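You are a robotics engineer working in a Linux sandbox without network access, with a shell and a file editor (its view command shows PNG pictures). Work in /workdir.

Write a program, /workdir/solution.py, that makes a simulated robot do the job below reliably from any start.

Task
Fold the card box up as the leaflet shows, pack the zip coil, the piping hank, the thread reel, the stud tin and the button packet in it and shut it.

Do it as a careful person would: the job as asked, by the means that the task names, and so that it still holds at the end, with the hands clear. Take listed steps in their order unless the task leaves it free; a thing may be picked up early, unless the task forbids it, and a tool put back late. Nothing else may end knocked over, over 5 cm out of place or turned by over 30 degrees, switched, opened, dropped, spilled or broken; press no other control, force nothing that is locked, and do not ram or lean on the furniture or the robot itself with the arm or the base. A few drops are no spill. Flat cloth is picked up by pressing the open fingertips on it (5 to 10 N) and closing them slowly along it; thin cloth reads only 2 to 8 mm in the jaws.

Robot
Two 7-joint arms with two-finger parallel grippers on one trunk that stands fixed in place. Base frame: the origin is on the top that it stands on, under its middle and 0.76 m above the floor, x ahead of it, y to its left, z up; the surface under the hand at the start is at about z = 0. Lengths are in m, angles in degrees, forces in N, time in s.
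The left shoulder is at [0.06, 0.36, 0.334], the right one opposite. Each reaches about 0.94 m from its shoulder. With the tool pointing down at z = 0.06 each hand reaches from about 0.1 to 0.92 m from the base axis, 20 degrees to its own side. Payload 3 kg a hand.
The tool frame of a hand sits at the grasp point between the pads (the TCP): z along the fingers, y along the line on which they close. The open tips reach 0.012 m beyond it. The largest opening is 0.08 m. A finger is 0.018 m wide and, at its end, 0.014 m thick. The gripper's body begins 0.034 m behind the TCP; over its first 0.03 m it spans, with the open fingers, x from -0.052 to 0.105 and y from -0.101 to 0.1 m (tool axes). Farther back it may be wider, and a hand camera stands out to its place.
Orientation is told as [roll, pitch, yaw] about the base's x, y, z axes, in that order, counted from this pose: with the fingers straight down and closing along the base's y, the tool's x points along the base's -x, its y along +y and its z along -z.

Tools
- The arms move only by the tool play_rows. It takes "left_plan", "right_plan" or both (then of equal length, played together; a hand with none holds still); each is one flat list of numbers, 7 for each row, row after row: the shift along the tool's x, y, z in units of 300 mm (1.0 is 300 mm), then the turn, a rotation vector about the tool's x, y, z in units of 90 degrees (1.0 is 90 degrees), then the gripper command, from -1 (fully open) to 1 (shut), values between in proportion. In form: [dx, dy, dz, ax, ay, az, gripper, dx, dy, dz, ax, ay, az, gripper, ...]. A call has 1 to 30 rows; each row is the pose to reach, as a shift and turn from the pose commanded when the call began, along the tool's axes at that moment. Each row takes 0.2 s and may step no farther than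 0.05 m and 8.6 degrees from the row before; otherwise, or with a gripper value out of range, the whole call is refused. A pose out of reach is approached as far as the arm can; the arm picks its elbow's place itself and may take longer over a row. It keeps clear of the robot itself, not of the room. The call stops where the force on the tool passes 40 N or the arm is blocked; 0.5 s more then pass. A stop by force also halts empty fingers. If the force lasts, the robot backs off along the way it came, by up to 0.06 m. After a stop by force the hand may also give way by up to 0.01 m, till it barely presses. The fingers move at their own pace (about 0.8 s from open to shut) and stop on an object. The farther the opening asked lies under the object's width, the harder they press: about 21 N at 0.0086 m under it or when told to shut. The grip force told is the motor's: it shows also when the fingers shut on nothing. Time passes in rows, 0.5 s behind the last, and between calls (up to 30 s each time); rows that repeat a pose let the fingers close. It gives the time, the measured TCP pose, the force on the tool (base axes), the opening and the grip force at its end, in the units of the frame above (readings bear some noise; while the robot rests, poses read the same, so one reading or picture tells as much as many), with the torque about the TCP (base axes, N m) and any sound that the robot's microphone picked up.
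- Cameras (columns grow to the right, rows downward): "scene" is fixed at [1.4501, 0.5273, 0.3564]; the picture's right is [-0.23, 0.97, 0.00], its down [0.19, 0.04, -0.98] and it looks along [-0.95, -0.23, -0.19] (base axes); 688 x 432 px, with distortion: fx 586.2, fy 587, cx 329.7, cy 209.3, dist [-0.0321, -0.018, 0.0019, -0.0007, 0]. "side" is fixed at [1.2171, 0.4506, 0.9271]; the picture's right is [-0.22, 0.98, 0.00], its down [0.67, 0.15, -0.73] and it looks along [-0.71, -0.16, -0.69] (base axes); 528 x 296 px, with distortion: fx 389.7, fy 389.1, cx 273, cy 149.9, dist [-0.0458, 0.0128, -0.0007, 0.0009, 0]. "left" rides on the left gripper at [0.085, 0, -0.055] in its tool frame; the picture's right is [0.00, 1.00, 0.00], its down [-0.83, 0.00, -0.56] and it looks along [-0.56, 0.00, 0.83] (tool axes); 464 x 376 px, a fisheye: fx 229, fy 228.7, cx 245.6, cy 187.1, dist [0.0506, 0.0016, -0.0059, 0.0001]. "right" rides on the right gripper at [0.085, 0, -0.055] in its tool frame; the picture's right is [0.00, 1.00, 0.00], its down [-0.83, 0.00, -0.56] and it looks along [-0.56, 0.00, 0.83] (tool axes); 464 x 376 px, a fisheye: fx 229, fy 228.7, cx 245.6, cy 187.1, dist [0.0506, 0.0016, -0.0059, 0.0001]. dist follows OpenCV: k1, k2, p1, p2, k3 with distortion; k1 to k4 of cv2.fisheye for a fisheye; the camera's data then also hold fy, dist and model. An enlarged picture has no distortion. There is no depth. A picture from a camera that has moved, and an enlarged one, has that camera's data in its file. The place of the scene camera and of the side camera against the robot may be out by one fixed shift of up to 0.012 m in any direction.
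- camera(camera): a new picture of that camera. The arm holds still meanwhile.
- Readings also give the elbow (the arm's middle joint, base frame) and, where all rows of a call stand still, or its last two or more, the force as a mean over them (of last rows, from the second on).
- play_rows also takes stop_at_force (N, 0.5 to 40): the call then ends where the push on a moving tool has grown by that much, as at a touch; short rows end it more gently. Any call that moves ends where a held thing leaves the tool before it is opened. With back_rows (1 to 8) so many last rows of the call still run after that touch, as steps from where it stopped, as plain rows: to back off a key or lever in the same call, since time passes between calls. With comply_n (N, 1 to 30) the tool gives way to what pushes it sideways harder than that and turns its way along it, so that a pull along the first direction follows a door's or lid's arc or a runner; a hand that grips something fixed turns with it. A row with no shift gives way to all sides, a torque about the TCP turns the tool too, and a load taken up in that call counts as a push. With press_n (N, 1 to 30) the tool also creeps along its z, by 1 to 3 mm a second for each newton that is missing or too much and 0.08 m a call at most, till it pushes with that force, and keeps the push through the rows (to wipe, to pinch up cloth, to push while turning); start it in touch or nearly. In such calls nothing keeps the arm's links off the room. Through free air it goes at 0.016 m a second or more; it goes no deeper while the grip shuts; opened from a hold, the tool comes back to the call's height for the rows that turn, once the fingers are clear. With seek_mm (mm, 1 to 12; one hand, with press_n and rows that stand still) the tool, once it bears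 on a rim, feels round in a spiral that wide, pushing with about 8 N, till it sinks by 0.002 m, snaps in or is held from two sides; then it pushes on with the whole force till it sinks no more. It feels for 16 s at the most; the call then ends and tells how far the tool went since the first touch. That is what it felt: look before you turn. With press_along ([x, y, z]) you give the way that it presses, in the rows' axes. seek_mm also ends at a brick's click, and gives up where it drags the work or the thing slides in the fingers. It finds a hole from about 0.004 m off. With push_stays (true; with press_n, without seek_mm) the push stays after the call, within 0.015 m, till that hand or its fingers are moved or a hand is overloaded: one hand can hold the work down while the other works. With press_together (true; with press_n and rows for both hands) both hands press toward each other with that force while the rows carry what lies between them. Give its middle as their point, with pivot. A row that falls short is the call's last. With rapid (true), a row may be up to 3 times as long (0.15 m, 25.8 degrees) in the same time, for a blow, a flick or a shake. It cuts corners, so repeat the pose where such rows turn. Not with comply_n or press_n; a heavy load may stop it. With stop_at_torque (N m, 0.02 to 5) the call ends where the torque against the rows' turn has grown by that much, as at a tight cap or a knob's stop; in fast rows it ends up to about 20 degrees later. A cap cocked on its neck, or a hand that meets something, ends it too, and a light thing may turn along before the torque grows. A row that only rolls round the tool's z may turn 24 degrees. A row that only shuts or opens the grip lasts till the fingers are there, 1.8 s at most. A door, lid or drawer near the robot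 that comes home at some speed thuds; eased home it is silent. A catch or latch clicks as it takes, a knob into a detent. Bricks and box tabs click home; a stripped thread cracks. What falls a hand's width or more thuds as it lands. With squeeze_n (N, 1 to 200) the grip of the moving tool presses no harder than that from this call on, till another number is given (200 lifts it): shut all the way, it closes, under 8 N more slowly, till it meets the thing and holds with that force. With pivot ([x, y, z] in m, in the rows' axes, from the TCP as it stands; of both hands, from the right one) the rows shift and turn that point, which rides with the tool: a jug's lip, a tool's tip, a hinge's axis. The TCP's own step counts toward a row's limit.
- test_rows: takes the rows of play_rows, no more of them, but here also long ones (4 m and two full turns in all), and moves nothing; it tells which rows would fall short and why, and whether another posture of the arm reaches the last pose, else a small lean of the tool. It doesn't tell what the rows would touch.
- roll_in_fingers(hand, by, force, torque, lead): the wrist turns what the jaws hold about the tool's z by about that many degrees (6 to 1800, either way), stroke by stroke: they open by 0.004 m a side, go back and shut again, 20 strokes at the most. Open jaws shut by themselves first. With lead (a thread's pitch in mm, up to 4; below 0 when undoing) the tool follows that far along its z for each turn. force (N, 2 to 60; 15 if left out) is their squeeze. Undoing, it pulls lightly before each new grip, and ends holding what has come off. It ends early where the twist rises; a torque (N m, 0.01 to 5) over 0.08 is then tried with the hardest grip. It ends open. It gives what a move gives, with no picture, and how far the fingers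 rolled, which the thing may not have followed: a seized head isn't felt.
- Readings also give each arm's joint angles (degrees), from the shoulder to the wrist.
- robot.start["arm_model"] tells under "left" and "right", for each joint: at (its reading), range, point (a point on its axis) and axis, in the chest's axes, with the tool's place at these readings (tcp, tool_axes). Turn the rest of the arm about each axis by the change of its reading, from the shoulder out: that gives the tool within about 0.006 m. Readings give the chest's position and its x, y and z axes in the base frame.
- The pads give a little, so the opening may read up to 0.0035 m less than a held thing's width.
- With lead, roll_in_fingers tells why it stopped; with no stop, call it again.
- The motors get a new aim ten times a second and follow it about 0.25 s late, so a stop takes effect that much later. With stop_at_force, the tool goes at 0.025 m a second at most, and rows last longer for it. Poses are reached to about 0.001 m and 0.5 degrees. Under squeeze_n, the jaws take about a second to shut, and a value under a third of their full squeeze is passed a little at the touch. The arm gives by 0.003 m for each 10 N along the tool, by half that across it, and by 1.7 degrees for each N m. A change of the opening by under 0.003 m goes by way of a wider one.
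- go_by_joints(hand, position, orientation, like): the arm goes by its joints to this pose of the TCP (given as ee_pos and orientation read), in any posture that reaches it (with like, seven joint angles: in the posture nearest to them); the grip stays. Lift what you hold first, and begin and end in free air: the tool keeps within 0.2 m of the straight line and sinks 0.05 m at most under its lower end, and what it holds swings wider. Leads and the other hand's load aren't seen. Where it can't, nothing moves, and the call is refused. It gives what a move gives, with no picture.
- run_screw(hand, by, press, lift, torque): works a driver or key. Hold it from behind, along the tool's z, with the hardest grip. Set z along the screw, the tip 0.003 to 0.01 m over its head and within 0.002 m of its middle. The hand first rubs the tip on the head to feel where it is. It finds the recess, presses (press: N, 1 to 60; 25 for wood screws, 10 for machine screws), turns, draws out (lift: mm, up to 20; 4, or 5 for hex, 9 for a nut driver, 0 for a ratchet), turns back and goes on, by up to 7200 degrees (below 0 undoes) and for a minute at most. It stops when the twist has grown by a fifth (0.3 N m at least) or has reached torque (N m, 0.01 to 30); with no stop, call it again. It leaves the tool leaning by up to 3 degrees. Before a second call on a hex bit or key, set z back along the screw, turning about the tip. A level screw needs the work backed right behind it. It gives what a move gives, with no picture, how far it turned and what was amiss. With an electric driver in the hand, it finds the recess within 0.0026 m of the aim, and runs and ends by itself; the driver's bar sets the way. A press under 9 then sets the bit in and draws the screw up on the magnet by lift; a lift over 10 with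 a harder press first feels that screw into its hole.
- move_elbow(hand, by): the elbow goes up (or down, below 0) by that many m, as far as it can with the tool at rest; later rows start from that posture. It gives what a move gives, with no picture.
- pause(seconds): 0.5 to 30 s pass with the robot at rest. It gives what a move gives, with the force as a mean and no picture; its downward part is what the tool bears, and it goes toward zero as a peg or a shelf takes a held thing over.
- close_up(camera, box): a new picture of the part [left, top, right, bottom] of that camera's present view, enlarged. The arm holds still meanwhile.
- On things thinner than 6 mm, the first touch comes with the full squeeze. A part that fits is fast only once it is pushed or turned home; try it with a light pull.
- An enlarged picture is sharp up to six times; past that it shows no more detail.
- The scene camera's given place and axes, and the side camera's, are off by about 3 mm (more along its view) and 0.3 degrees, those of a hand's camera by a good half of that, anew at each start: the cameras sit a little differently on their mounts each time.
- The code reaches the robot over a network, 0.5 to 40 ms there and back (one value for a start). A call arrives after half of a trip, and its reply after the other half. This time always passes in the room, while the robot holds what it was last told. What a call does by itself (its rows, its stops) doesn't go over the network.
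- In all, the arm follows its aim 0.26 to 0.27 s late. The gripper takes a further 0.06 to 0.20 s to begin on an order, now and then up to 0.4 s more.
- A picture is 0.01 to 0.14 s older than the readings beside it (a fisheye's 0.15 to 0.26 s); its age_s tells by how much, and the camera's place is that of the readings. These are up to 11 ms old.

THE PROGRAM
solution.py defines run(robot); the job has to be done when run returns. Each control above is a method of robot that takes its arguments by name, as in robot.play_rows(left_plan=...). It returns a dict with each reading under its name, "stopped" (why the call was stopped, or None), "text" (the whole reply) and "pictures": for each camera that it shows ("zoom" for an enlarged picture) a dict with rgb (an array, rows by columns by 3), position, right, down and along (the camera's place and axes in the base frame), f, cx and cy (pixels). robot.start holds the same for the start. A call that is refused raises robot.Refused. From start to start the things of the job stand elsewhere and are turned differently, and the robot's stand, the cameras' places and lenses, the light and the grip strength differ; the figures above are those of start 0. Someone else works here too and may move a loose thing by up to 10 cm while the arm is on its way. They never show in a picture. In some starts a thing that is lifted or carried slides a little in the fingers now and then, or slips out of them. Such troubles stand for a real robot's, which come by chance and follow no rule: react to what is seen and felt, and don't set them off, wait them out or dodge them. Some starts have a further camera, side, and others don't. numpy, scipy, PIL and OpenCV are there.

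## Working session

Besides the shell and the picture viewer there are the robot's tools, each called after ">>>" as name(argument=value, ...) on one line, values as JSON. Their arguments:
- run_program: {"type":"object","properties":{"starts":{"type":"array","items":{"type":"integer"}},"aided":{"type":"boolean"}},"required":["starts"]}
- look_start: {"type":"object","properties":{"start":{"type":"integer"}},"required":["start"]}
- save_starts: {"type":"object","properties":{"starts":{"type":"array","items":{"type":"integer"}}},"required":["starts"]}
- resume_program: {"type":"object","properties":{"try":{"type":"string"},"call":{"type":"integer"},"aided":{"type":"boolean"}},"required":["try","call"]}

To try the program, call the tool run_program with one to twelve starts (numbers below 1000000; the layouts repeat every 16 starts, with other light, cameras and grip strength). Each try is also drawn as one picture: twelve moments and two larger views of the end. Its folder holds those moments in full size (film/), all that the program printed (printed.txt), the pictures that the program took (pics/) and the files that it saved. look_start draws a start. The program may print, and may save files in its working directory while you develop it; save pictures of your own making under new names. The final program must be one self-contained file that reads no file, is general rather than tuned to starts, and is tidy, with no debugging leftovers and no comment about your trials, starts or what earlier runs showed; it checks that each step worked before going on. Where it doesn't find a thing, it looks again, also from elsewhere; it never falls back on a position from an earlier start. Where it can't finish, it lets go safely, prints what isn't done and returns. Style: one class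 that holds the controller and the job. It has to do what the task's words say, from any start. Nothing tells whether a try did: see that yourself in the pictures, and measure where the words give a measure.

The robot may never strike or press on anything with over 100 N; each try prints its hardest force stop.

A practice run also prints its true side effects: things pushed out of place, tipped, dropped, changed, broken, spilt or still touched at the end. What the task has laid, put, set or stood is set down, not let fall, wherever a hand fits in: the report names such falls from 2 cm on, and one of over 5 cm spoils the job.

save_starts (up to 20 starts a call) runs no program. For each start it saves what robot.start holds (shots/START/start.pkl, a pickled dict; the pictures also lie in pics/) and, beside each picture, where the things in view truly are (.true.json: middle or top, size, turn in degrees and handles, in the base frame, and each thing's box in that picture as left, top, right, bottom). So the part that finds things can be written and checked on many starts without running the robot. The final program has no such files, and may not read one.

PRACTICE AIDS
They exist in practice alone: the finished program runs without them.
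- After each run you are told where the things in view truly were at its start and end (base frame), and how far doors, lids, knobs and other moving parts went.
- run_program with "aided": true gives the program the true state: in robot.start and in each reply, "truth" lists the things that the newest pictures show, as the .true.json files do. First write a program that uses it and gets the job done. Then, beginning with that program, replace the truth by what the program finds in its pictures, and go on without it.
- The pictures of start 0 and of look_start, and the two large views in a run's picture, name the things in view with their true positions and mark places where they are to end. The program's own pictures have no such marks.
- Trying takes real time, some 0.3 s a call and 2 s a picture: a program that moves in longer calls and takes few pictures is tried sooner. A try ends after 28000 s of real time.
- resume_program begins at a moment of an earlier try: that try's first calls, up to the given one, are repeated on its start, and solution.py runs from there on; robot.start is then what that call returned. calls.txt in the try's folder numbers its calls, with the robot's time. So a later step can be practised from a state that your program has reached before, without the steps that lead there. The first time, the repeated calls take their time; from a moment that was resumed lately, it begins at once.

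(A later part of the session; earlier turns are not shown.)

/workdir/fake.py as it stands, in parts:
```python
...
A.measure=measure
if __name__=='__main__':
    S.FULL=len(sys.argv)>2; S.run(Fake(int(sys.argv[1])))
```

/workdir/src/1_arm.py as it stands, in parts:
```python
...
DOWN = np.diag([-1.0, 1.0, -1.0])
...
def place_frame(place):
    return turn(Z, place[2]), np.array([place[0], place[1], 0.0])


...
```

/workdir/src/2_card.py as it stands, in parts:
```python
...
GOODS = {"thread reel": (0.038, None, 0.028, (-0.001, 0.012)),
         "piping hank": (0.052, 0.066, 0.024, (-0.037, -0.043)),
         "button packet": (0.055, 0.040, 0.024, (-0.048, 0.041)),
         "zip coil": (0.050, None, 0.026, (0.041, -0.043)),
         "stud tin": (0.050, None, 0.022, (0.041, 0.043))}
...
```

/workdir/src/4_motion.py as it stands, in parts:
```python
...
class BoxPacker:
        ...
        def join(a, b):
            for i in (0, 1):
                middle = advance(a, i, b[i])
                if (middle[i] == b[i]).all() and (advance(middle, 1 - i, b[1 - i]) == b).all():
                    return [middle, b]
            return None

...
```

```bash
cd /workdir && for s in 8 11 12; do echo "== $s"; awk '/fold the tuck/{p=1} p{print}' runs/067_start$s/printed.txt | sed 's/FW:90 WT:[0-9]* IW:[0-9]* //; s/LS:90 LFE:90 //; s/RS:90 RFE:90 //' | cut -c1-190; done
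```

```text
== 8
fold the tuck
  slide [  0.344   0.267 -96.   ] -> [ 0.345  0.415 84.   ] room 0.005 cpu=45
   at [ 0.345  0.414 84.   ]
  right works, clear 0.010 [8. 0. 0.] hold [-0.159 -0.05   0.015] [  0.   0. 180.]
   crack 13.3
   t=546 cpu=49 tuck:13 LBE:93 RBE:95 [ 0.346  0.415 84.   ]
   peak F [0.8 0.9 5.3] H [ 4.5  5.  26.2] w 0.0001 tuck:166 LS:90 LBE:93 RBE:95 [ 0.346  0.415 84.   ]
   t=572 cpu=49 tuck:90 LBE:93 RBE:95 [ 0.346  0.415 84.   ]
fold the left wing
  left works, clear 0.007 [ 0.  0. 90.] hold [-0.242  0.054  0.021] [-15. -19. -40.]
   crack 0.4
   t=606 cpu=53 tuck:90 LS:90 LW:6 LFE:90 LBE:93 RBE:95 [ 0.345  0.415 84.   ]
   peak F [ 3.6  1.5 16. ] H [-6.   0.5 26.9] w 0.0 tuck:90 LS:90 LW:172 LBE:93 RBE:95 [ 0.345  0.416 84.   ]
   t=630 cpu=54 tuck:90 LS:90 LW:95 LFE:90 LBE:93 RBE:95 [ 0.345  0.416 84.   ]
fold the right wing
  slide [ 0.345  0.416 84.   ] -> [ 0.345  0.385 90.   ] room 0.027 cpu=61
   at [ 0.345  0.385 90.   ]
  slide [ 0.345  0.385 90.   ] -> [ 0.345  0.325 90.   ] room 0.025 cpu=65
   at [ 0.345  0.345 90.   ]
   at [ 0.345  0.326 90.   ]
  right works, clear 0.013 [-15.   0. -90.] hold [-0.249 -0.03   0.021] [ 15. -19.  85.]
   crack 11.9
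   t=705 cpu=68 tuck:90 LS:90 LW:95 LFE:90 LBE:93 RS:90 RW:12 RFE:90 RBE:95 [ 0.348  0.325 90.   ]
   peak F [-2.2 -1.4  6.6] H [ 1.6 -2.6 22.8] w 0.0001 tuck:90 LW:95 LBE:93 RS:90 RW:167 RBE:95 [ 0.348  0.325 90.   ]
   t=728 cpu=68 tuck:90 LS:90 LW:95 LFE:90 LBE:93 RS:90 RW:90 RFE:90 RBE:95 [ 0.348  0.326 90.   ]
fold the back wall
  slide [ 0.348  0.326 90.   ] -> [  0.345   0.25  -90.   ] room 0.010 cpu=76
   at [ 0.344  0.198 18.   ]
   at [  0.345   0.25  -90.   ]
  left works, clear 0.010 [  0. -35.   0.] hold [-0.015  0.102  0.043] [  0. -15. 180.]
   peak F [ 1.3  0.8 -7.8] H [-3.6 -0.6 18.8] w 0.0028 IW:92 BW:54 tuck:90 RS:90 RW:91 RFE:90 RBE:95 [  0.346   0.253 -89.   ]
   t=809 cpu=77 BW:17 tuck:90 LS:90 LW:95 LFE:90 LBE:92 RS:90 RW:90 RFE:90 RBE:95 [  0.347   0.252 -90.   ]
fold the back wall
  left works, clear 0.016 [ 15.  16. 180.] hold [0.045 0.102 0.043] [  0. -30. 180.]
   peak F [-1.2  0.4  0.6] H [ 1.2 -0.6 16.7] w 0.0 lid:34 tuck:90 RS:90 RW:90 RFE:90 RBE:95 [  0.348   0.253 -90.   ]
   t=853 cpu=80 BW:44 lid:12 tuck:90 LS:90 LW:95 LFE:90 LBE:92 RS:90 RW:90 RFE:90 RBE:94 [  0.348   0.253 -90.   ]
pack the thread reel
  left works, clear 0.009 [  0.   0. 180.]
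   grip 0.0372 [-0.9  0.7 -0.6]
   tilt 0.0 carried 0.0372 [ 0.4 -0.8 -0.4]
   set 0.0372 [-0.2  0.5 -0.5]
   t=881 cpu=81 BW:38 lid:12 tuck:90 LS:90 LW:95 LFE:90 LBE:92 RS:90 RW:90 RFE:90 RBE:94 [  0.348   0.253 -90.   ]
pack the piping hank
  left works, clear 0.017 [ 19.   0. 180.]
   grip 0.0516 [ 0.2  0.4 -0.9]
   tilt 19.0 carried 0.0516 [ 0.  -0.7  0.5]
   set 0.0516 [0.4 0.8 2.8]
   t=898 cpu=81 BW:38 lid:12 tuck:90 LS:90 LW:95 LFE:90 LBE:92 RS:90 RW:90 RFE:90 RBE:94 [  0.348   0.253 -90.   ]
pack the zip coil
  left works, clear 0.010 [ 10.   0. 180.]
   grip 0.0492 [-0.5 -0.6  1. ]
STOP stopped in row 4 (left hand): the held thing left the tool; the commanded p
   t=910 cpu=82 BW:38 lid:12 tuck:90 LS:90 LW:95 LFE:90 LBE:92 RS:90 RW:90 RFE:90 RBE:94 [  0.348   0.253 -90.   ]
pack the zip coil
  left works, clear 0.010 [ 10.   0. 180.]
   THING MOVED (array([0.591, 0.349]), -172.0) (array([0.586, 0.346]), -164.0)
   t=912 cpu=82 BW:38 lid:12 tuck:90 LS:90 LW:95 LFE:90 LBE:92 RS:90 RW:90 RFE:90 RBE:94 [  0.348   0.253 -90.   ]
pack the zip coil
  left works, clear 0.018 [-10.  14.  -2.]
   grip 0.0497 [ 0.3 -0.1  0. ]
   tilt 17.204650534085253 carried 0.0497 [ 0.7  0.4 -0.4]
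   set 0.0497 [ 0.2  0.5 -0.1]
   t=928 cpu=83 BW:38 lid:12 tuck:90 LS:90 LW:95 LFE:90 LBE:92 RS:90 RW:90 RFE:90 RBE:94 [  0.348   0.253 -90.   ]
pack the button packet
  left works, clear 0.018 [0. 0. 0.]
   grip 0.0541 [ 0.4  0.4 -0.8]
   tilt 0.0 carried 0.0541 [-0.5  0.4 -0.4]
   set 0.0541 [ 0.4 -0.2  0.4]
   t=944 cpu=84 BW:38 lid:12 tuck:90 LS:90 LW:95 LFE:90 LBE:92 RS:90 RW:90 RFE:90 RBE:94 [  0.348   0.253 -90.   ]
pack the stud tin
  left works, clear 0.018 [0. 0. 0.]
   grip 0.0483 [-0.3  0.1 -0.4]
STOP stopped in row 4 (left hand): the held thing left the tool; the commanded p
   t=957 cpu=84 BW:38 lid:12 tuck:90 LS:90 LW:95 LFE:90 LBE:92 RS:90 RW:90 RFE:90 RBE:94 [  0.348   0.253 -90.   ]
pack the stud tin
  left works, clear 0.018 [0. 0. 0.]
   THING MOVED (array([0.534, 0.19 ]), -173.0) (array([0.523, 0.193]), -173.0)
   t=958 cpu=84 BW:38 lid:12 tuck:90 LS:90 LW:95 LFE:90 LBE:92 RS:90 RW:90 RFE:90 RBE:94 [  0.348   0.253 -90.   ]
pack the stud tin
  left works, clear 0.018 [0. 0. 0.]
   grip 0.0482 [-0.2  0.7  0.4]
   tilt 0.0 carried 0.0482 [ 0.1 -0.5 -0.4]
   set 0.0482 [-0.5 -0.5 -0.1]
   t=973 cpu=85 BW:38 lid:12 tuck:90 LS:90 LW:95 LFE:90 LBE:92 RS:90 RW:90 RFE:90 RBE:94 [  0.348   0.253 -90.   ]
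shut
  left works, clear 0.017 [ 0.  0. 90.]
   peak F [ 0.5 -0.7  0. ] H [-0.7 -0.3 -1. ] w 0.0803 WT:87 BW:69 lid:18 tuck:90 LW:95 LBE:92 RS:90 RW:90 RBE:94 [  0.347   0.245 -90.   ]
   peak F [-0.2 -0.9  0.1] H [-0.2  0.3  0. ] w 0.0803 WT:87 BW:78 lid:21 tuck:90 LW:95 LBE:92 RS:90 RW:90 RBE:94 [  0.347   0.245 -90.   ]
   peak F [0.1 0.6 1. ] H [ 0.1  0.3 -0.1] w 0.0803 WT:87 IW:92 BW:87 lid:24 tuck:90 LW:95 RS:90 RW:90 RBE:94 [  0.347   0.245 -90.   ]
   peak F [-1.1 -0.4  1.5] H [ 0.3 -0.   0.1] w 0.0803 lid:34 tuck:90 LW:95 RS:90 RW:90 RFE:90 [  0.346   0.245 -90.   ]
   peak F [1.3 0.3 3.7] H [-0.5 -0.3  0.2] w 0.0803 lid:46 tuck:93 LW:95 RS:90 RW:90 RFE:90 [  0.346   0.245 -90.   ]
   peak F [ 0.8 -0.2  2.6] H [ 0.3  0.5 -0.1] w 0.0803 lid:58 tuck:110 RS:90 RW:90 RFE:90 RBE:94 [  0.346   0.245 -90.   ]
   peak F [ 1.  -0.1  4.4] H [ 0.   0.1 -0.2] w 0.0803 lid:68 tuck:113 RS:90 RW:90 RFE:90 RBE:94 [  0.346   0.245 -90.   ]
   peak F [ 4.7 -0.9  8.1] H [ 0.3 -0.8 -0.3] w 0.0803 lid:75 tuck:120 RS:90 RW:90 RFE:90 RBE:89 [  0.347   0.246 -90.   ]
   peak F [-4.  -1.8 12.9] H [ 0.5 -0.5 -0.7] w 0.0804 lid:75 tuck:133 RS:90 RW:90 RFE:90 RBE:92 [  0.347   0.242 -90.   ]
   peak F [ 0.4 -3.1 20. ] H [ 0.8 -0.   1. ] w 0.0804 lid:77 tuck:140 RS:90 RW:90 RFE:90 RBE:92 [  0.347   0.242 -90.   ]
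   peak F [ 0.4 -3.1 20. ] H [ 0.8 -0.   1. ] w 0.0804 lid:77 tuck:140 RS:90 RW:90 RFE:90 RBE:92 [  0.347   0.242 -90.   ]
   t=1002 cpu=86 BW:38 lid:62 tuck:96 LS:90 LW:95 LFE:90 LBE:92 RS:90 RW:90 RFE:90 RBE:92 [  0.347   0.241 -90.   ]
   t=1012 cpu=86 BW:38 lid:62 tuck:96 LS:90 LW:95 LFE:90 LBE:92 RS:90 RW:90 RFE:90 RBE:92 [  0.347   0.241 -90.   ]
Traceback (most recent call last):
  File "solution.py", line 1444, in run
    try: b.update(); b.locate_box(); job(b)
                                     ~~~^^^
  File "solution.py", line 1451, in job
    try: b.insist('shut', b.shut_lid, ['lid', 'back wall'], lambda: b.angles['lid'] > 84, 1)
         ~~~~~~~~^^^^^^^^^^^^^^^^^^^^^^^^^^^^^^^^^^^^^^^^^^^^^^^^^^^^^^^^^^^^^^^^^^^^^^^^^^^
  File "solution.py", line 1351, in insist
    raise RuntimeError(f"it didn't manage to {task}")
RuntimeError: it didn't manage to shut
== 11
fold the tuck
  slide [   0.383    0.372 -145.   ] -> [  0.315   0.505 126.   ] room 0.014 cpu=33
   at [ 0.338  0.457 54.   ]
   at [  0.315   0.506 126.   ]
  right works, clear 0.015 [0. 0. 0.] hold [-0.159  0.015  0.015] [  0.   0. 180.]
   crack 9.5
   t=503 cpu=37 tuck:11 LS:91 LFE:90 LBE:93 RBE:94 [  0.315   0.507 126.   ]
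   peak F [0.3 1.6 6.4] H [ 3.5  2.5 26.4] w 0.0 tuck:166 LS:91 LBE:93 RS:90 RBE:94 [  0.316   0.507 126.   ]
   t=530 cpu=37 tuck:91 LS:91 LFE:90 LBE:93 RBE:94 [  0.316   0.507 126.   ]
fold the left wing
  left works, clear 0.018 [15.  0. 90.] hold [-0.241  0.061  0.018] [-0. 20. 45.]
   crack 8.0
   t=562 cpu=42 tuck:91 LS:91 LW:13 LFE:90 LBE:93 RBE:94 [  0.315   0.508 126.   ]
   peak F [0.3 3.3 7.4] H [-3.8  5.3 24.7] w 0.0 tuck:91 LW:169 LBE:93 RS:90 RBE:94 [  0.315   0.509 126.   ]
   t=586 cpu=42 tuck:91 LS:91 LW:92 LFE:90 LBE:93 RBE:94 [  0.315   0.508 126.   ]
fold the right wing
  right works, clear 0.010 [ -8.   0. -90.] hold [-0.234 -0.064  0.018] [14.  0. 90.]
   crack 9.5
   t=618 cpu=44 tuck:91 LS:91 LW:92 LFE:90 LBE:93 RS:90 RW:9 RFE:90 RBE:94 [  0.317   0.51  126.   ]
   peak F [-0.4 -2.3  3.3] H [ 0.9 -0.9 24.5] w 0.0 tuck:91 LS:91 LW:91 LBE:93 RW:172 RBE:94 [  0.317   0.51  126.   ]
   t=643 cpu=44 tuck:91 LS:91 LW:91 LFE:90 LBE:93 RS:90 RW:93 RFE:90 RBE:94 [  0.317   0.509 126.   ]
fold the back wall
  slide [  0.317   0.509 126.   ] -> [  0.345   0.475 180.   ] room 0.013 cpu=50
   at [  0.345   0.475 180.   ]
  left works, clear 0.013 [  0. -15.   0.] hold [-0.015  0.102  0.043] [  0. -30. 180.]
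   peak F [-0.3 -0.1 -4.3] H [ 0.1  3.7 21.1] w 0.0026 WT:87 IW:93 BW:51 lid:1 tuck:91 RS:91 RW:90 RFE:90 RBE:94 [  0.348   0.478 180.   ]
   t=700 cpu=51 BW:17 tuck:91 LS:91 LW:91 LFE:90 LBE:93 RS:90 RW:89 RFE:90 RBE:94 [  0.351   0.477 181.   ]
fold the back wall
  left works, clear 0.010 [ 0. -7.  0.] hold [0.045 0.102 0.043] [  0. -15. 180.]
   peak F [-9.7 -2.6  8.3] H [ 2.4  1.6 14.5] w 0.0001 lid:30 tuck:91 RS:90 RW:89 RFE:90 RBE:94 [  0.348   0.48  182.   ]
   t=749 cpu=60 BW:44 lid:11 tuck:91 LS:91 LW:91 LFE:90 LBE:93 RS:90 RW:89 RFE:90 RBE:94 [  0.349   0.479 181.   ]
pack the thread reel
  slide [  0.349   0.479 181.   ] -> [  0.42   0.43 114.  ] room -0.024 cpu=63
   at [  0.42    0.429 114.   ]
  left works, clear 0.018 [  0.   0. 180.]
   t=771 cpu=64 BW:38 lid:11 tuck:91 LS:91 LW:91 LFE:90 LBE:93 RS:90 RW:89 RFE:90 RBE:94 [  0.42    0.429 114.   ]
pack the thread reel
  left works, clear 0.018 [  0.   0. 180.]
   t=771 cpu=64 BW:38 lid:11 tuck:91 LS:91 LW:91 LFE:90 LBE:93 RS:90 RW:89 RFE:90 RBE:94 [  0.42    0.429 114.   ]
pack the thread reel
  left works, clear 0.018 [  0.   0. 180.]
   t=771 cpu=65 BW:38 lid:11 tuck:91 LS:91 LW:91 LFE:90 LBE:93 RS:90 RW:89 RFE:90 RBE:94 [  0.42    0.429 114.   ]
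pack the thread reel
  left works, clear 0.018 [  0.   0. 180.]
   t=771 cpu=65 BW:38 lid:11 tuck:91 LS:91 LW:91 LFE:90 LBE:93 RS:90 RW:89 RFE:90 RBE:94 [  0.42    0.429 114.   ]
Traceback (most recent call last):
  File "solution.py", line 1444, in run
    try: b.update(); b.locate_box(); job(b)
                                     ~~~^^^
  File "solution.py", line 1450, in job
    b.pack_all()
    ~~~~~~~~~~^^
  File "solution.py", line 1321, in pack_all
    self.insist(f"pack the {name}", lambda: self.pack(name), [], lambda: name not in self.goods)
    ~~~~~~~~~~~^^^^^^^^^^^^^^^^^^^^^^^^^^^^^^^^^^^^^^^^^^^^^^^^^^^^^^^^^^^^^^^^^^^^^^^^^^^^^^^^^
  File "solution.py", line 1351, in insist
    raise RuntimeError(f"it didn't manage to {task}")
RuntimeError: it didn't manage to pack the thread reel
== 12
fold the tuck
  slide [ 0.468  0.39  30.   ] -> [ 0.465  0.4   54.   ] room 0.025 cpu=34
   at [ 0.464  0.4   54.   ]
  right works, clear 0.014 [0. 0. 0.] hold [-0.163  0.     0.018] [  0. -20. 180.]
   crack 14.2
   t=509 cpu=38 tuck:10 LBE:94 RBE:95 [ 0.467  0.401 54.   ]
   peak F [-1.2 -2.   5.9] H [ 2.1  3.9 28.8] w 0.0001 tuck:168 LS:90 LBE:94 RS:90 RBE:95 [ 0.467  0.401 54.   ]
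   t=537 cpu=39 tuck:91 LBE:94 RBE:95 [ 0.467  0.401 54.   ]
fold the left wing
  left works, clear 0.007 [  0.   0. 180.] hold [-0.257  0.054  0.021] [-15. -19. -40.]
   crack 8.6
   t=574 cpu=43 tuck:91 LS:90 LW:12 LFE:90 LBE:94 RBE:95 [ 0.465  0.404 53.   ]
   peak F [ 0.8 -0.   4.3] H [-3.1  3.1 22. ] w 0.0001 tuck:91 LS:90 LW:164 LBE:94 RS:90 RBE:95 [ 0.465  0.404 53.   ]
   t=598 cpu=43 tuck:91 LS:90 LW:90 LFE:90 LBE:94 RBE:95 [ 0.465  0.404 54.   ]
fold the right wing
  slide [ 0.465  0.404 54.   ] -> [ 0.375  0.4   90.   ] room 0.023 cpu=50
   at [ 0.375  0.399 90.   ]
  slide [ 0.375  0.399 90.   ] -> [  0.285   0.4   108.   ] room 0.029 cpu=54
   at [  0.284   0.399 108.   ]
  right works, clear 0.008 [ -8.   0. -90.] hold [-0.249 -0.064  0.018] [14.  0. 90.]
   crack 10.6
   t=674 cpu=58 tuck:91 LS:90 LW:90 LFE:90 LBE:94 RS:90 RW:10 RFE:90 RBE:95 [  0.285   0.399 108.   ]
   peak F [-0.2 -1.6  4.3] H [ 1.7 -1.1 28.4] w 0.0001 tuck:91 LW:90 LBE:94 RS:90 RW:172 RBE:95 [  0.285   0.399 108.   ]
   t=698 cpu=58 tuck:91 LS:90 LW:90 LFE:90 LBE:94 RS:90 RW:94 RFE:90 RBE:95 [  0.285   0.399 108.   ]
fold the back wall
  slide [  0.285   0.399 108.   ] -> [ 0.465  0.4   60.   ] room 0.028 cpu=64
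   at [ 0.466  0.4   60.   ]
  right works, clear 0.018 [  0. -35.   0.] hold [ 0.01  -0.102  0.043] [  0. -30. 180.]
   peak F [-2.3 -0.3 -1.6] H [-1.7  3.5 20. ] w 0.003 lid:4 tuck:91 LS:89 LW:91 LFE:90 LBE:94 [ 0.467  0.401 60.   ]
   t=758 cpu=66 BW:17 tuck:91 LS:89 LW:90 LFE:90 LBE:94 RS:90 RW:94 RFE:90 RBE:95 [ 0.467  0.4   60.   ]
fold the back wall
  right works, clear 0.018 [  0.  16. 180.] hold [ 0.045 -0.102  0.043] [  0. -30. 180.]
   peak F [-15.5  11.7  18.6] H [ 8.7 -2.4 11.7] w 0.0 lid:65 tuck:92 LS:90 LW:88 LFE:90 RW:94 [ 0.473  0.418 53.   ]
   t=811 cpu=70 BW:44 lid:30 tuck:92 LS:90 LW:90 LFE:90 LBE:95 RS:90 RW:94 RFE:90 RBE:95 [ 0.47   0.403 60.   ]
pack the thread reel
  slide [ 0.47   0.403 60.   ] -> [ 0.435  0.34  60.   ] room -0.043 cpu=73
   at [ 0.434  0.34  60.   ]
  left works, clear 0.018 [ -10.  -14. -178.]
   grip 0.0376 [-0.4 -1.4  0.3]
   tilt 17.204650534085253 carried 0.0371 [0.2 0.5 0.4]
   set 0.0371 [ 0.4 -0.2 -0.2]
   t=851 cpu=74 BW:44 lid:30 tuck:91 LS:90 LW:90 LFE:90 LBE:95 RS:90 RW:94 RFE:90 RBE:96 [ 0.434  0.34  60.   ]
pack the button packet
  slide [ 0.434  0.34  60.   ] -> [  0.42    0.325 -12.   ] room 0.010 cpu=78
   at [  0.42    0.325 -12.   ]
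  left works, clear 0.011 [  0.   0. 180.]
   grip 0.0543 [-0.1 -0.7  0.1]
   tilt 0.0 carried 0.0543 [-0.5  0.5 -0.6]
   set 0.0543 [-0.1 -0.3  0.2]
   t=890 cpu=79 BW:22 lid:30 tuck:91 LS:90 LW:90 LFE:90 LBE:95 RS:90 RW:93 RFE:90 RBE:96 [  0.42    0.325 -12.   ]
pack the piping hank
  left works, clear 0.011 [0. 0. 0.]
   grip 0.0514 [ 0.  -0.2 -0.5]
   tilt 0.0 carried 0.0514 [-0.4 -0.1  0.2]
   set 0.0514 [ 0.8 -0.7  0.5]
   t=907 cpu=79 BW:22 lid:30 tuck:91 LS:90 LW:89 LFE:90 LBE:95 RS:90 RW:93 RFE:90 RBE:96 [  0.42    0.325 -12.   ]
pack the zip coil
  left works, clear 0.018 [0. 0. 0.]
   grip 0.0494 [ 1.5  0.  -1.2]
   tilt 0.0 carried 0.0494 [ 0.2  0.1 -0.3]
   set 0.0494 [-0.5 -0.2 -0.6]
   t=922 cpu=80 BW:22 lid:30 tuck:91 LS:90 LW:89 LFE:90 LBE:95 RS:90 RW:93 RFE:90 RBE:96 [  0.42    0.325 -12.   ]
pack the stud tin
  left works, clear 0.018 [0. 0. 0.]
   grip 0.0484 [-0.9 -0.3  0.6]
   tilt 0.0 carried 0.0484 [-0.6  0.5 -0.8]
   set 0.0484 [ 0.5  0.1 -0.3]
   t=938 cpu=81 BW:22 lid:30 tuck:91 LS:90 LW:89 LFE:90 LBE:95 RS:90 RW:93 RFE:90 RBE:96 [  0.42    0.325 -12.   ]
shut
  slide [  0.42    0.325 -12.   ] -> [ 0.405  0.325 60.   ] room 0.010 cpu=83
   at [ 0.405  0.325 60.   ]
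  left works, clear 0.018 [  0.   0. -90.]
   peak F [-0.6  0.6  0.2] H [ 0.1  0.6 -0.1] w 0.08 WT:85 BW:45 lid:52 tuck:91 LS:90 LW:89 LBE:95 RW:93 RBE:96 [ 0.407  0.328 60.   ]
   peak F [-0.5 -1.1  0.6] H [ 0.6  0.5 -0.7] w 0.08 WT:85 BW:50 lid:59 tuck:91 LW:89 LBE:95 RS:90 RW:93 RBE:96 [ 0.407  0.328 60.   ]
   peak F [-1.4  0.1  1.4] H [ 1.6  0.8 -0.4] w 0.08 WT:85 IW:94 BW:50 lid:67 tuck:91 LW:89 LBE:95 RW:93 RBE:96 [ 0.414  0.339 60.   ]
   peak F [-1.9  0.3  1.3] H [-0.6  0.8  0.2] w 0.08 WT:85 BW:50 lid:67 tuck:91 LW:89 LBE:96 RS:90 RW:93 RBE:96 [ 0.432  0.371 60.   ]
STOP stopped in row 4 (left hand): the force on the tool passed its limit at 55 
   t=976 cpu=84 BW:41 lid:53 tuck:92 LS:89 LW:86 LFE:90 LBE:96 RS:90 RW:93 RFE:90 RBE:96 [ 0.455  0.406 61.   ]
   t=986 cpu=85 BW:41 lid:53 tuck:92 LS:89 LW:86 LFE:90 LBE:96 RS:90 RW:93 RFE:90 RBE:96 [ 0.455  0.407 61.   ]
Traceback (most recent call last):
  File "solution.py", line 1444, in run
    try: b.update(); b.locate_box(); job(b)
                                     ~~~^^^
  File "solution.py", line 1451, in job
    try: b.insist('shut', b.shut_lid, ['lid', 'back wall'], lambda: b.angles['lid'] > 84, 1)
         ~~~~~~~~^^^^^^^^^^^^^^^^^^^^^^^^^^^^^^^^^^^^^^^^^^^^^^^^^^^^^^^^^^^^^^^^^^^^^^^^^^^
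  File "solution.py", line 1351, in insist
    raise RuntimeError(f"it didn't manage to {task}")
RuntimeError: it didn't manage to shut
```

```bash
cd /workdir && cat > lk.py <<'EOF'
import sys,pickle,glob,cv2,numpy as np
def load(f):
    L=pickle.load(open(f,'rb'))
    for p in L['pics'].values(): p['rgb']=cv2.imdecode(np.frombuffer(p['rgb'],np.uint8),1)
    return L
def tile(ims,cols,h=380):
    ims=[cv2.resize(i,(int(i.shape[1]*h/i.shape[0]),h),interpolation=cv2.INTER_AREA) for i in ims]; w=max(i.shape[1] for i in ims)
    ims=[np.pad(i,((0,2),(0,w-i.shape[1]+2),(0,0))) for i in ims]; ims+=[ims[0]*0]*(-len(ims)%cols)
    return np.vstack([np.hstack(ims[i:i+cols]) for i in range(0,len(ims),cols)])
if __name__=='__main__':
    run=sys.argv[1]
    if len(sys.argv)==2:
        for f in sorted(glob.glob(f'runs/{run}/look*.pkl')):
            L=pickle.load(open(f,'rb')); print(f[-7:-4],L['tag'][:22],','.join(L['pics']),end=' | ')
    else:
        cols=int(sys.argv[2]); h=int(sys.argv[3]); ims=[]
        for a in sys.argv[4:]:
            n,c=a.split(':'); im=load(f'runs/{run}/look{int(n):03d}.pkl')['pics'][c]['rgb'].copy(); cv2.putText(im,a,(5,20),0,.6,(255,255,0),2); ims.append(im)
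        cv2.imwrite('w/m.png',tile(ims,cols,h)[...,::-1])
EOF
python3 lk.py 067_start8
```

```text
001 locate zoom,left,right | 002 tray zoom | 003 confirm zoom | 004 locate zoom,left,right | 005 confirm zoom | 006 measure left side right,zoom | 007 measure left side zoom,left,right | 008 confirm zoom | 009 locate zoom,left,right | 010 confirm zoom | 011 peak right,zoom | 012 measure left side zoom,left,right | 013 confirm zoom | 014 measure right side left,zoom | 015 peak left,zoom | 016 measure right side zoom,left,right | 017 confirm zoom | 018 measure left front ear zoom,left,right | 019 confirm zoom | 020 measure right front ea zoom,left,right | 021 confirm zoom | 022 locate zoom,left,right | 023 confirm zoom | 024 measure left back ear zoom,left,right | 025 confirm zoom | 026 measure right back ear zoom,left,right | 027 confirm zoom | 028 measure front wall left,zoom | 029 measure front wall left,zoom | 030 peak left,zoom | 031 measure front wall,wal zoom,left,right | 032 confirm zoom | 033 locate zoom,left,right | 034 confirm zoom | 035 measure left side,righ zoom,left,right | 036 confirm zoom | 037 peak right,zoom | 038 measure front wall,wal zoom,left,right | 039 confirm zoom | 040 locate zoom,left,right | 041 confirm zoom | 042 measure tuck right,zoom | 043 peak right,zoom | 044 measure tuck zoom,left,right | 045 confirm zoom | 046 measure left wing left,zoom | 047 peak left,zoom | 048 measure left wing zoom,left,right | 049 confirm zoom | 050 locate zoom,left,right | 051 confirm zoom | 052 locate zoom,left,right | 053 confirm zoom | 054 locate zoom,left,right | 055 confirm zoom | 056 measure right wing right,zoom | 057 peak right,zoom | 058 measure right wing zoom,left,right | 059 confirm zoom | 060 locate zoom,left,right | 061 confirm zoom | 062 locate zoom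,left,right | 063 confirm zoom | 064 peak left,zoom | 065 measure back wall,lid zoom,left,right | 066 confirm zoom | 067 peak left,zoom | 068 measure back wall,lid zoom,left,right | 069 tray zoom | 070 pick thread reel left,zoom | 071 carry thread reel left | 072 measure  zoom,left,right | 073 pick piping hank left,zoom | 074 carry piping hank left | 075 measure  zoom,left,right | 076 pick zip coil left,zoom | 077 measure  zoom,left,right | 078 pick zip coil left,zoom | 079 measure  zoom,left,right | 080 pick zip coil left,zoom | 081 carry zip coil left | 082 measure  zoom,left,right | 083 pick button packet left,zoom | 084 carry button packet left | 085 measure  zoom,left,right | 086 pick stud tin left,zoom | 087 measure  zoom,left,right | 088 pick stud tin left,zoom | 089 measure  zoom,left,right | 090 pick stud tin left,zoom | 091 carry stud tin left | 092 measure  zoom,left,right | 093 confirm zoom | 094 peak left,zoom | 095 peak left,zoom | 096 peak left,zoom | 097 peak left,zoom | 098 peak left,zoom | 099 peak left,zoom | 100 peak left,zoom | 101 peak left,zoom | 102 peak left,zoom | 103 peak left,zoom | 104 peak left,zoom | 105 measure lid,back wall zoom,left,right | 106 measure floor,front wa zoom,left,right | 
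```

```bash
cd /workdir && python3 lk.py 067_start8 4 330 92:zoom 94:zoom 96:zoom 97:zoom 98:zoom 99:zoom 100:zoom 101:zoom 102:zoom 103:zoom 105:zoom 105:left
```

```text
(no output)
```

View /workdir/w/m.png

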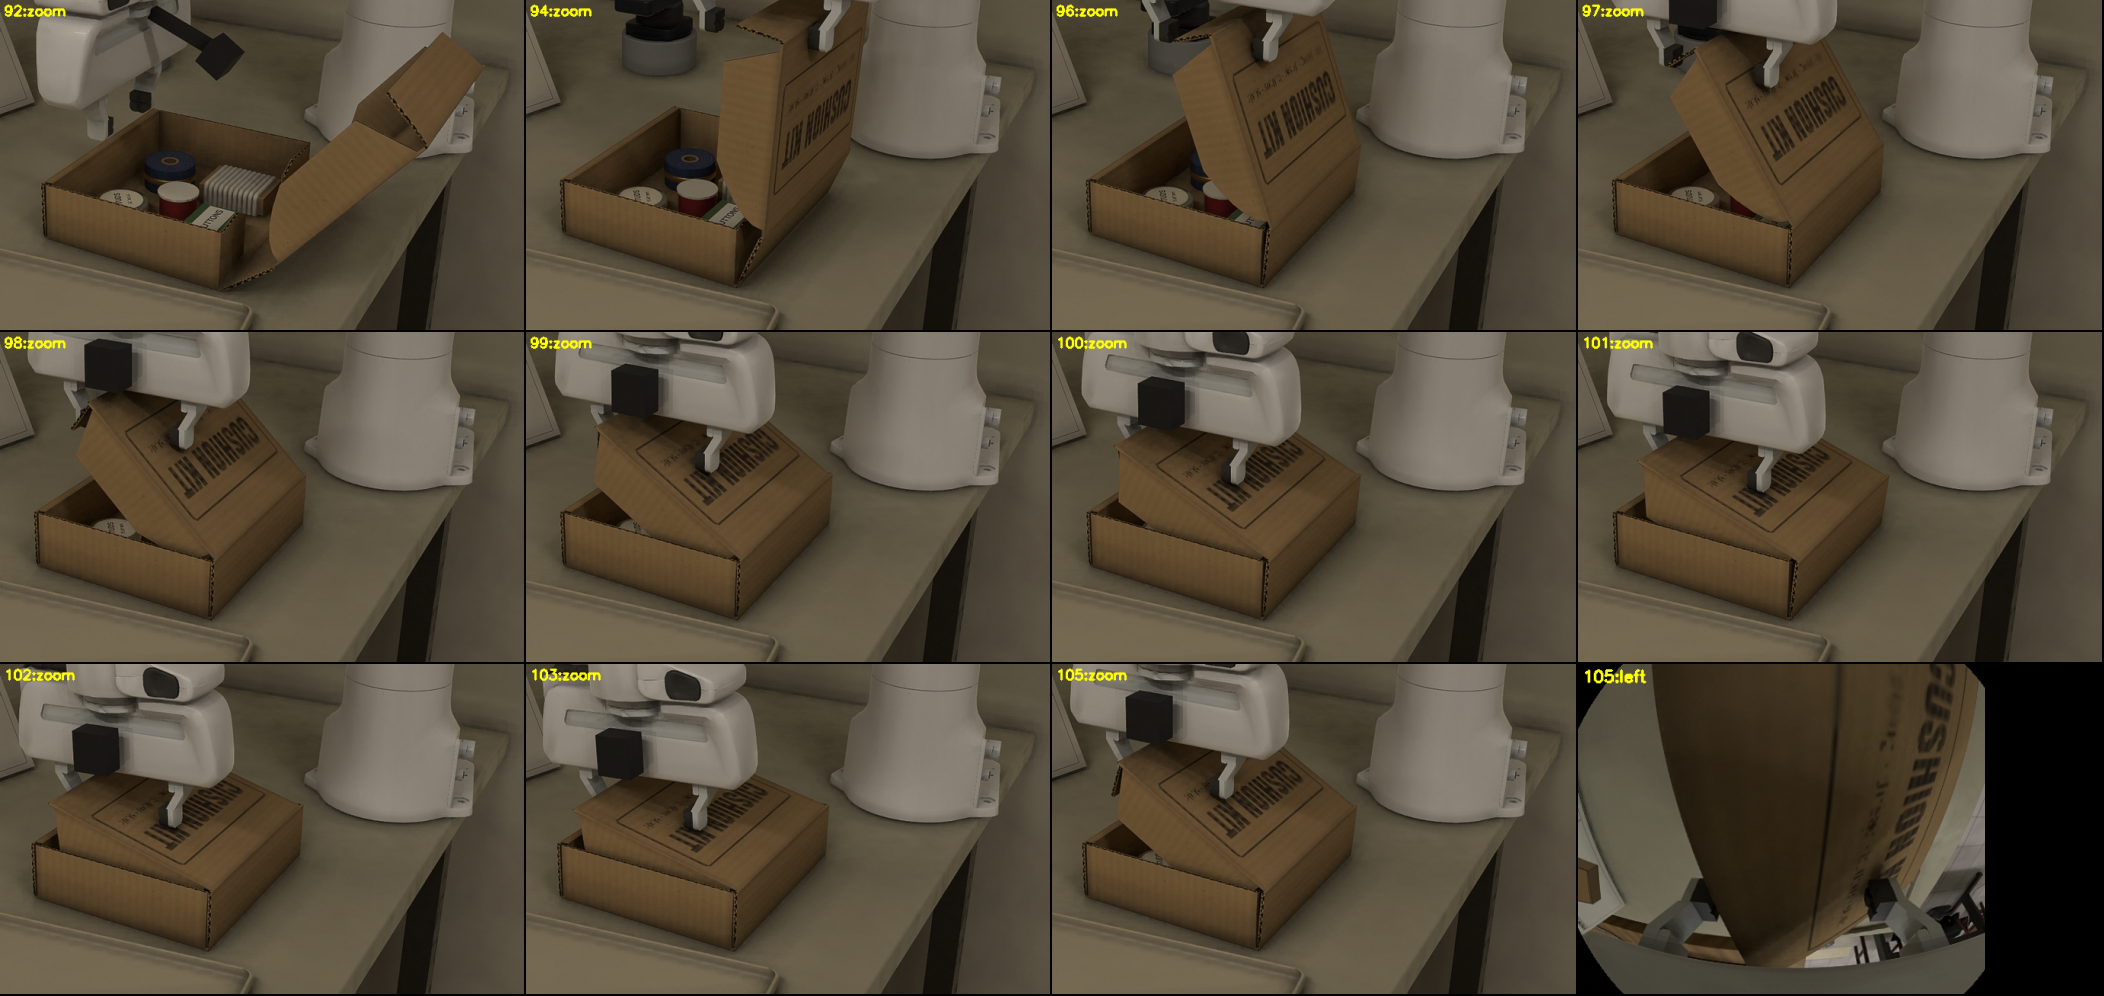

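```bash
cd /workdir && cat src/[1-8]*.py > core.py && cat > t.py <<'EOF'
from core import *
from lk import load
np.set_printoptions(suppress=True,precision=1)
for n in range(93,107):
    L=load(f'runs/067_start8/look{n:03d}.pkl'); r=L['readings']; T=L['truth']; b=T['card box']
    pl=np.array([*b['centre'][:2],b['yaw']-90]); F,o=place_frame(pl)
    R=Rotation.from_euler("xyz", r["left_orientation"], degrees=True).as_matrix() @ DOWN
    p=F.T@(np.array(r['left_ee_pos'])-o); Rl=F.T@R
    tips=[1000*(p+Rl@[0,s*.04,.012])[[0,2]] for s in (1,-1)]
    print(n,'tips',*tips,'F',F.T@r['left_force'],'T',(F.T@r['left_torque']).round(2).tolist(),{k[9:]:round(v['now']) for k,v in T.items() if 'now' in v and ('lid' in k or 'back' in k)}, 'boxz',b['centre'][2], [ (k[:4],(1000*F.T@(np.array(v['centre'])-o)).round().tolist()) for k,v in T.items() if k in GOODS] if n in(93,105) else '')
print(T['card box lid flap']); print(T['card box lid']); print([k for k in T])
EOF
python3 t.py; head -30 src/1_arm.py
```

```text
93 tips [-250.6  202.4] [-170.6  202.6] F [ 0.2  0.5 -0.2] T [0.03, -0.05, 0.0] {'lid flap': 90, 'right lid wing': 90, 'lid': 12, 'left lid wing': 95, 'back wall': 38, 'right back ear': 94, 'left back ear': 92} boxz 0.002 [('zip ', [38.0, -46.0, 16.0]), ('pipi', [-37.0, -49.0, 15.0]), ('thre', [-1.0, 12.0, 17.0]), ('stud', [41.0, 44.0, 14.0]), ('butt', [-48.0, 40.0, 15.0])]
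94 tips [-113.3  195.5] [-33.3 195.7] F [ 0.5 -0.7  0. ] T [0.03, -0.05, 0.05] {'lid flap': 90, 'right lid wing': 90, 'lid': 18, 'left lid wing': 95, 'right back ear': 94, 'back wall': 69, 'left back ear': 92} boxz 0.002 
95 tips [-77.5 191.4] [  2.5 191.4] F [-0.2 -0.9  0.1] T [-0.01, -0.01, 0.01] {'lid flap': 90, 'right lid wing': 90, 'lid': 21, 'left lid wing': 95, 'right back ear': 94, 'back wall': 78, 'left back ear': 92} boxz 0.002 
96 tips [-44.9 175.2] [ 35.1 175.2] F [0.1 0.6 1. ] T [0.0, 0.03, 0.0] {'lid flap': 90, 'lid': 24, 'right lid wing': 90, 'left lid wing': 95, 'right back ear': 94, 'back wall': 87} boxz 0.002 
97 tips [-22.8 148.8] [ 57.2 148.8] F [-1.1 -0.4  1.5] T [-0.03, 0.07, 0.0] {'lid flap': 90, 'lid': 34, 'right lid wing': 90, 'left lid wing': 95} boxz 0.002 
98 tips [-17.2 121. ] [ 62.8 120.4] F [1.3 0.3 3.7] T [-0.02, 0.19, 0.0] {'lid flap': 93, 'lid': 46, 'right lid wing': 90, 'left lid wing': 95} boxz 0.002 
99 tips [-17.3  99.3] [62.7 99.1] F [ 0.8 -0.2  2.6] T [0.0, 0.08, -0.01] {'lid flap': 110, 'lid': 58, 'right lid wing': 90, 'right back ear': 94} boxz 0.002 
100 tips [-17.6  88.5] [62.4 88.3] F [ 1.  -0.1  4.4] T [-0.04, 0.23, 0.02] {'lid flap': 113, 'lid': 68, 'right lid wing': 90, 'right back ear': 94} boxz 0.002 
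101 tips [-16.8  81.1] [63.2 79.7] F [ 4.7 -0.9  8.1] T [0.0, 0.69, 0.04] {'lid flap': 120, 'lid': 75, 'right lid wing': 90, 'right back ear': 89} boxz 0.002 
102 tips [-10.9  75. ] [69.  71.2] F [-4.  -1.8 12.9] T [-0.04, 1.53, -0.04] {'lid flap': 133, 'lid': 75, 'right lid wing': 90, 'right back ear': 92} boxz 0.002 
103 tips [-10.1  71.8] [69.7 66.2] F [ 0.4 -3.1 20. ] T [-0.14, 2.28, 0.1] {'lid flap': 140, 'lid': 77, 'right lid wing': 90, 'right back ear': 92} boxz 0.001 
104 tips [-10.1  71.8] [69.7 66.2] F [ 0.4 -3.1 20. ] T [-0.14, 2.28, 0.1] {'lid flap': 140, 'lid': 77, 'right lid wing': 90, 'right back ear': 92} boxz 0.001 
105 tips [-10.5 102.6] [ 69.5 102.4] F [-0.3  0.   0.8] T [0.01, 0.01, 0.03] {'lid flap': 96, 'lid': 62, 'right lid wing': 90, 'right back ear': 92} boxz 0.002 [('zip ', [38.0, -46.0, 16.0]), ('pipi', [-37.0, -49.0, 15.0]), ('thre', [-1.0, 12.0, 17.0]), ('stud', [41.0, 44.0, 14.0]), ('butt', [-47.0, 41.0, 15.0])]
106 tips [-10.3 102.8] [ 69.7 102.8] F [0.4 0.4 0.8] T [0.02, 0.01, 0.03] {'lid flap': 96, 'lid': 62, 'right lid wing': 90, 'right back ear': 92} boxz 0.002 
{'name': 'card box lid flap', 'centre': [0.346, 0.18, 0.117], 'handles': [[0.346, 0.174, 0.104]], 'moves': 'turns', 'axis': [1.0, -0.01, 0.0], 'pivot': [0.346, 0.19, 0.137], 'now': 95.5, 'shut_open': [90.0, 0.0]}
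{'name': 'card box lid', 'centre': [0.347, 0.26, 0.096], 'moves': 'turns', 'axis': [1.0, -0.01, 0.0], 'pivot': [0.348, 0.33, 0.054], 'now': 62.1, 'shut_open': [90.0, 0.0]}
['card box', 'zip coil', 'card box inside', 'piping hank', 'thread reel', 'stud tin', 'button packet', 'card box lid flap', 'card box lid', 'card box right lid wing', 'card box wall top', 'card box right front ear', 'card box inner wall', 'card box right side', 'card box front wall', 'card box right back ear']
"""Folds a card mailer box as its leaflet shows, packs five sewing notions in it and shuts it.

The box has its own frame: origin under the middle of its floor, X from the lid towards the front wall, Y towards the
right side, Z up. Its place on the table is (x, y, yaw). Every fold is described in that frame as a list of options
for the hand that works and for the hand that holds the card down. The controller looks for a place at which both arms
can carry out one pair of options, slides the box there, folds, and checks the result in its pictures.
"""
import contextlib
import functools
import itertools
import re

import cv2
import numpy as np
from scipy import ndimage, sparse
from scipy.sparse.csgraph import dijkstra
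from scipy.spatial.transform import Rotation

X, Y, Z = np.eye(3)
HANDS = ("left", "right")
OTHER = {"left": "right", "right": "left"}
DOWN = np.diag([-1.0, 1.0, -1.0])


# ---------------------------------------------------------------------------------------------------------- geometry

def turn(axis, degrees):
    x, y, z = axis
    k = np.array([[0, -z, y], [z, 0, -x], [-y, x, 0]]) / (x * x + y * y + z * z) ** 0.5
    a = np.radians(degrees)
```

```bash
cd /workdir && python3 lk.py 067_start12 | tr '|' '\n' | grep -n "" | sed -n '48,100p' | cut -d: -f2 | tr '\n' '|'; echo;  python3 lk.py 067_start11 | tr '|' '\n' | tail -12 | tr '\n' '|'
```

```text
 048 confirm zoom | 049 locate zoom,left,right | 050 confirm zoom | 051 measure right wing right,zoom | 052 peak right,zoom | 053 measure right wing zoom,left,right | 054 confirm zoom | 055 locate zoom,left,right | 056 confirm zoom | 057 peak right,zoom | 058 measure back wall,lid zoom,left,right | 059 confirm zoom | 060 peak right,zoom | 061 measure back wall,lid zoom,left,right | 062 tray zoom | 063 confirm zoom | 064 locate zoom,left,right | 065 pick thread reel left,zoom | 066 carry thread reel left | 067 measure  zoom,left,right | 068 confirm zoom | 069 locate zoom,left,right | 070 pick button packet left,zoom | 071 carry button packet left | 072 measure  zoom,left,right | 073 pick piping hank left,zoom | 074 carry piping hank left | 075 measure  zoom,left,right | 076 pick zip coil left,zoom | 077 carry zip coil left | 078 measure  zoom,left,right | 079 pick stud tin left,zoom | 080 carry stud tin left | 081 measure  zoom,left,right | 082 confirm zoom | 083 locate zoom,left,right | 084 confirm zoom | 085 peak left,zoom | 086 peak left,zoom | 087 peak left,zoom | 088 peak left,zoom | 089 measure lid,back wall zoom,left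,right | 090 measure floor,front wa zoom,left,right | |
 054 measure back wall,lid zoom,left,right | 055 confirm zoom | 056 peak left,zoom | 057 measure back wall,lid zoom,left,right | 058 tray zoom | 059 confirm zoom | 060 locate zoom,left,right | 061 measure  zoom,left,right | 062 measure  zoom,left,right | 063 measure  zoom,left,right | 064 measure  zoom,left,right | 
```

```bash
cd /workdir && python3 lk.py 067_start12 3 400 59:zoom 60:zoom 60:right 61:zoom 87:zoom 88:zoom; cp w/m.png w/a.png; python3 lk.py 067_start11 3 400 55:zoom 56:zoom 56:left; cp w/m.png w/b.png; python3 -c "
import cv2,numpy as np
a,b=cv2.imread('w/a.png'),cv2.imread('w/b.png'); w=max(a.shape[1],b.shape[1])
cv2.imwrite('w/m.png',np.vstack([np.pad(i,((0,0),(0,w-i.shape[1]),(0,0))) for i in (a,b)]))"
```

```text
(no output)
```

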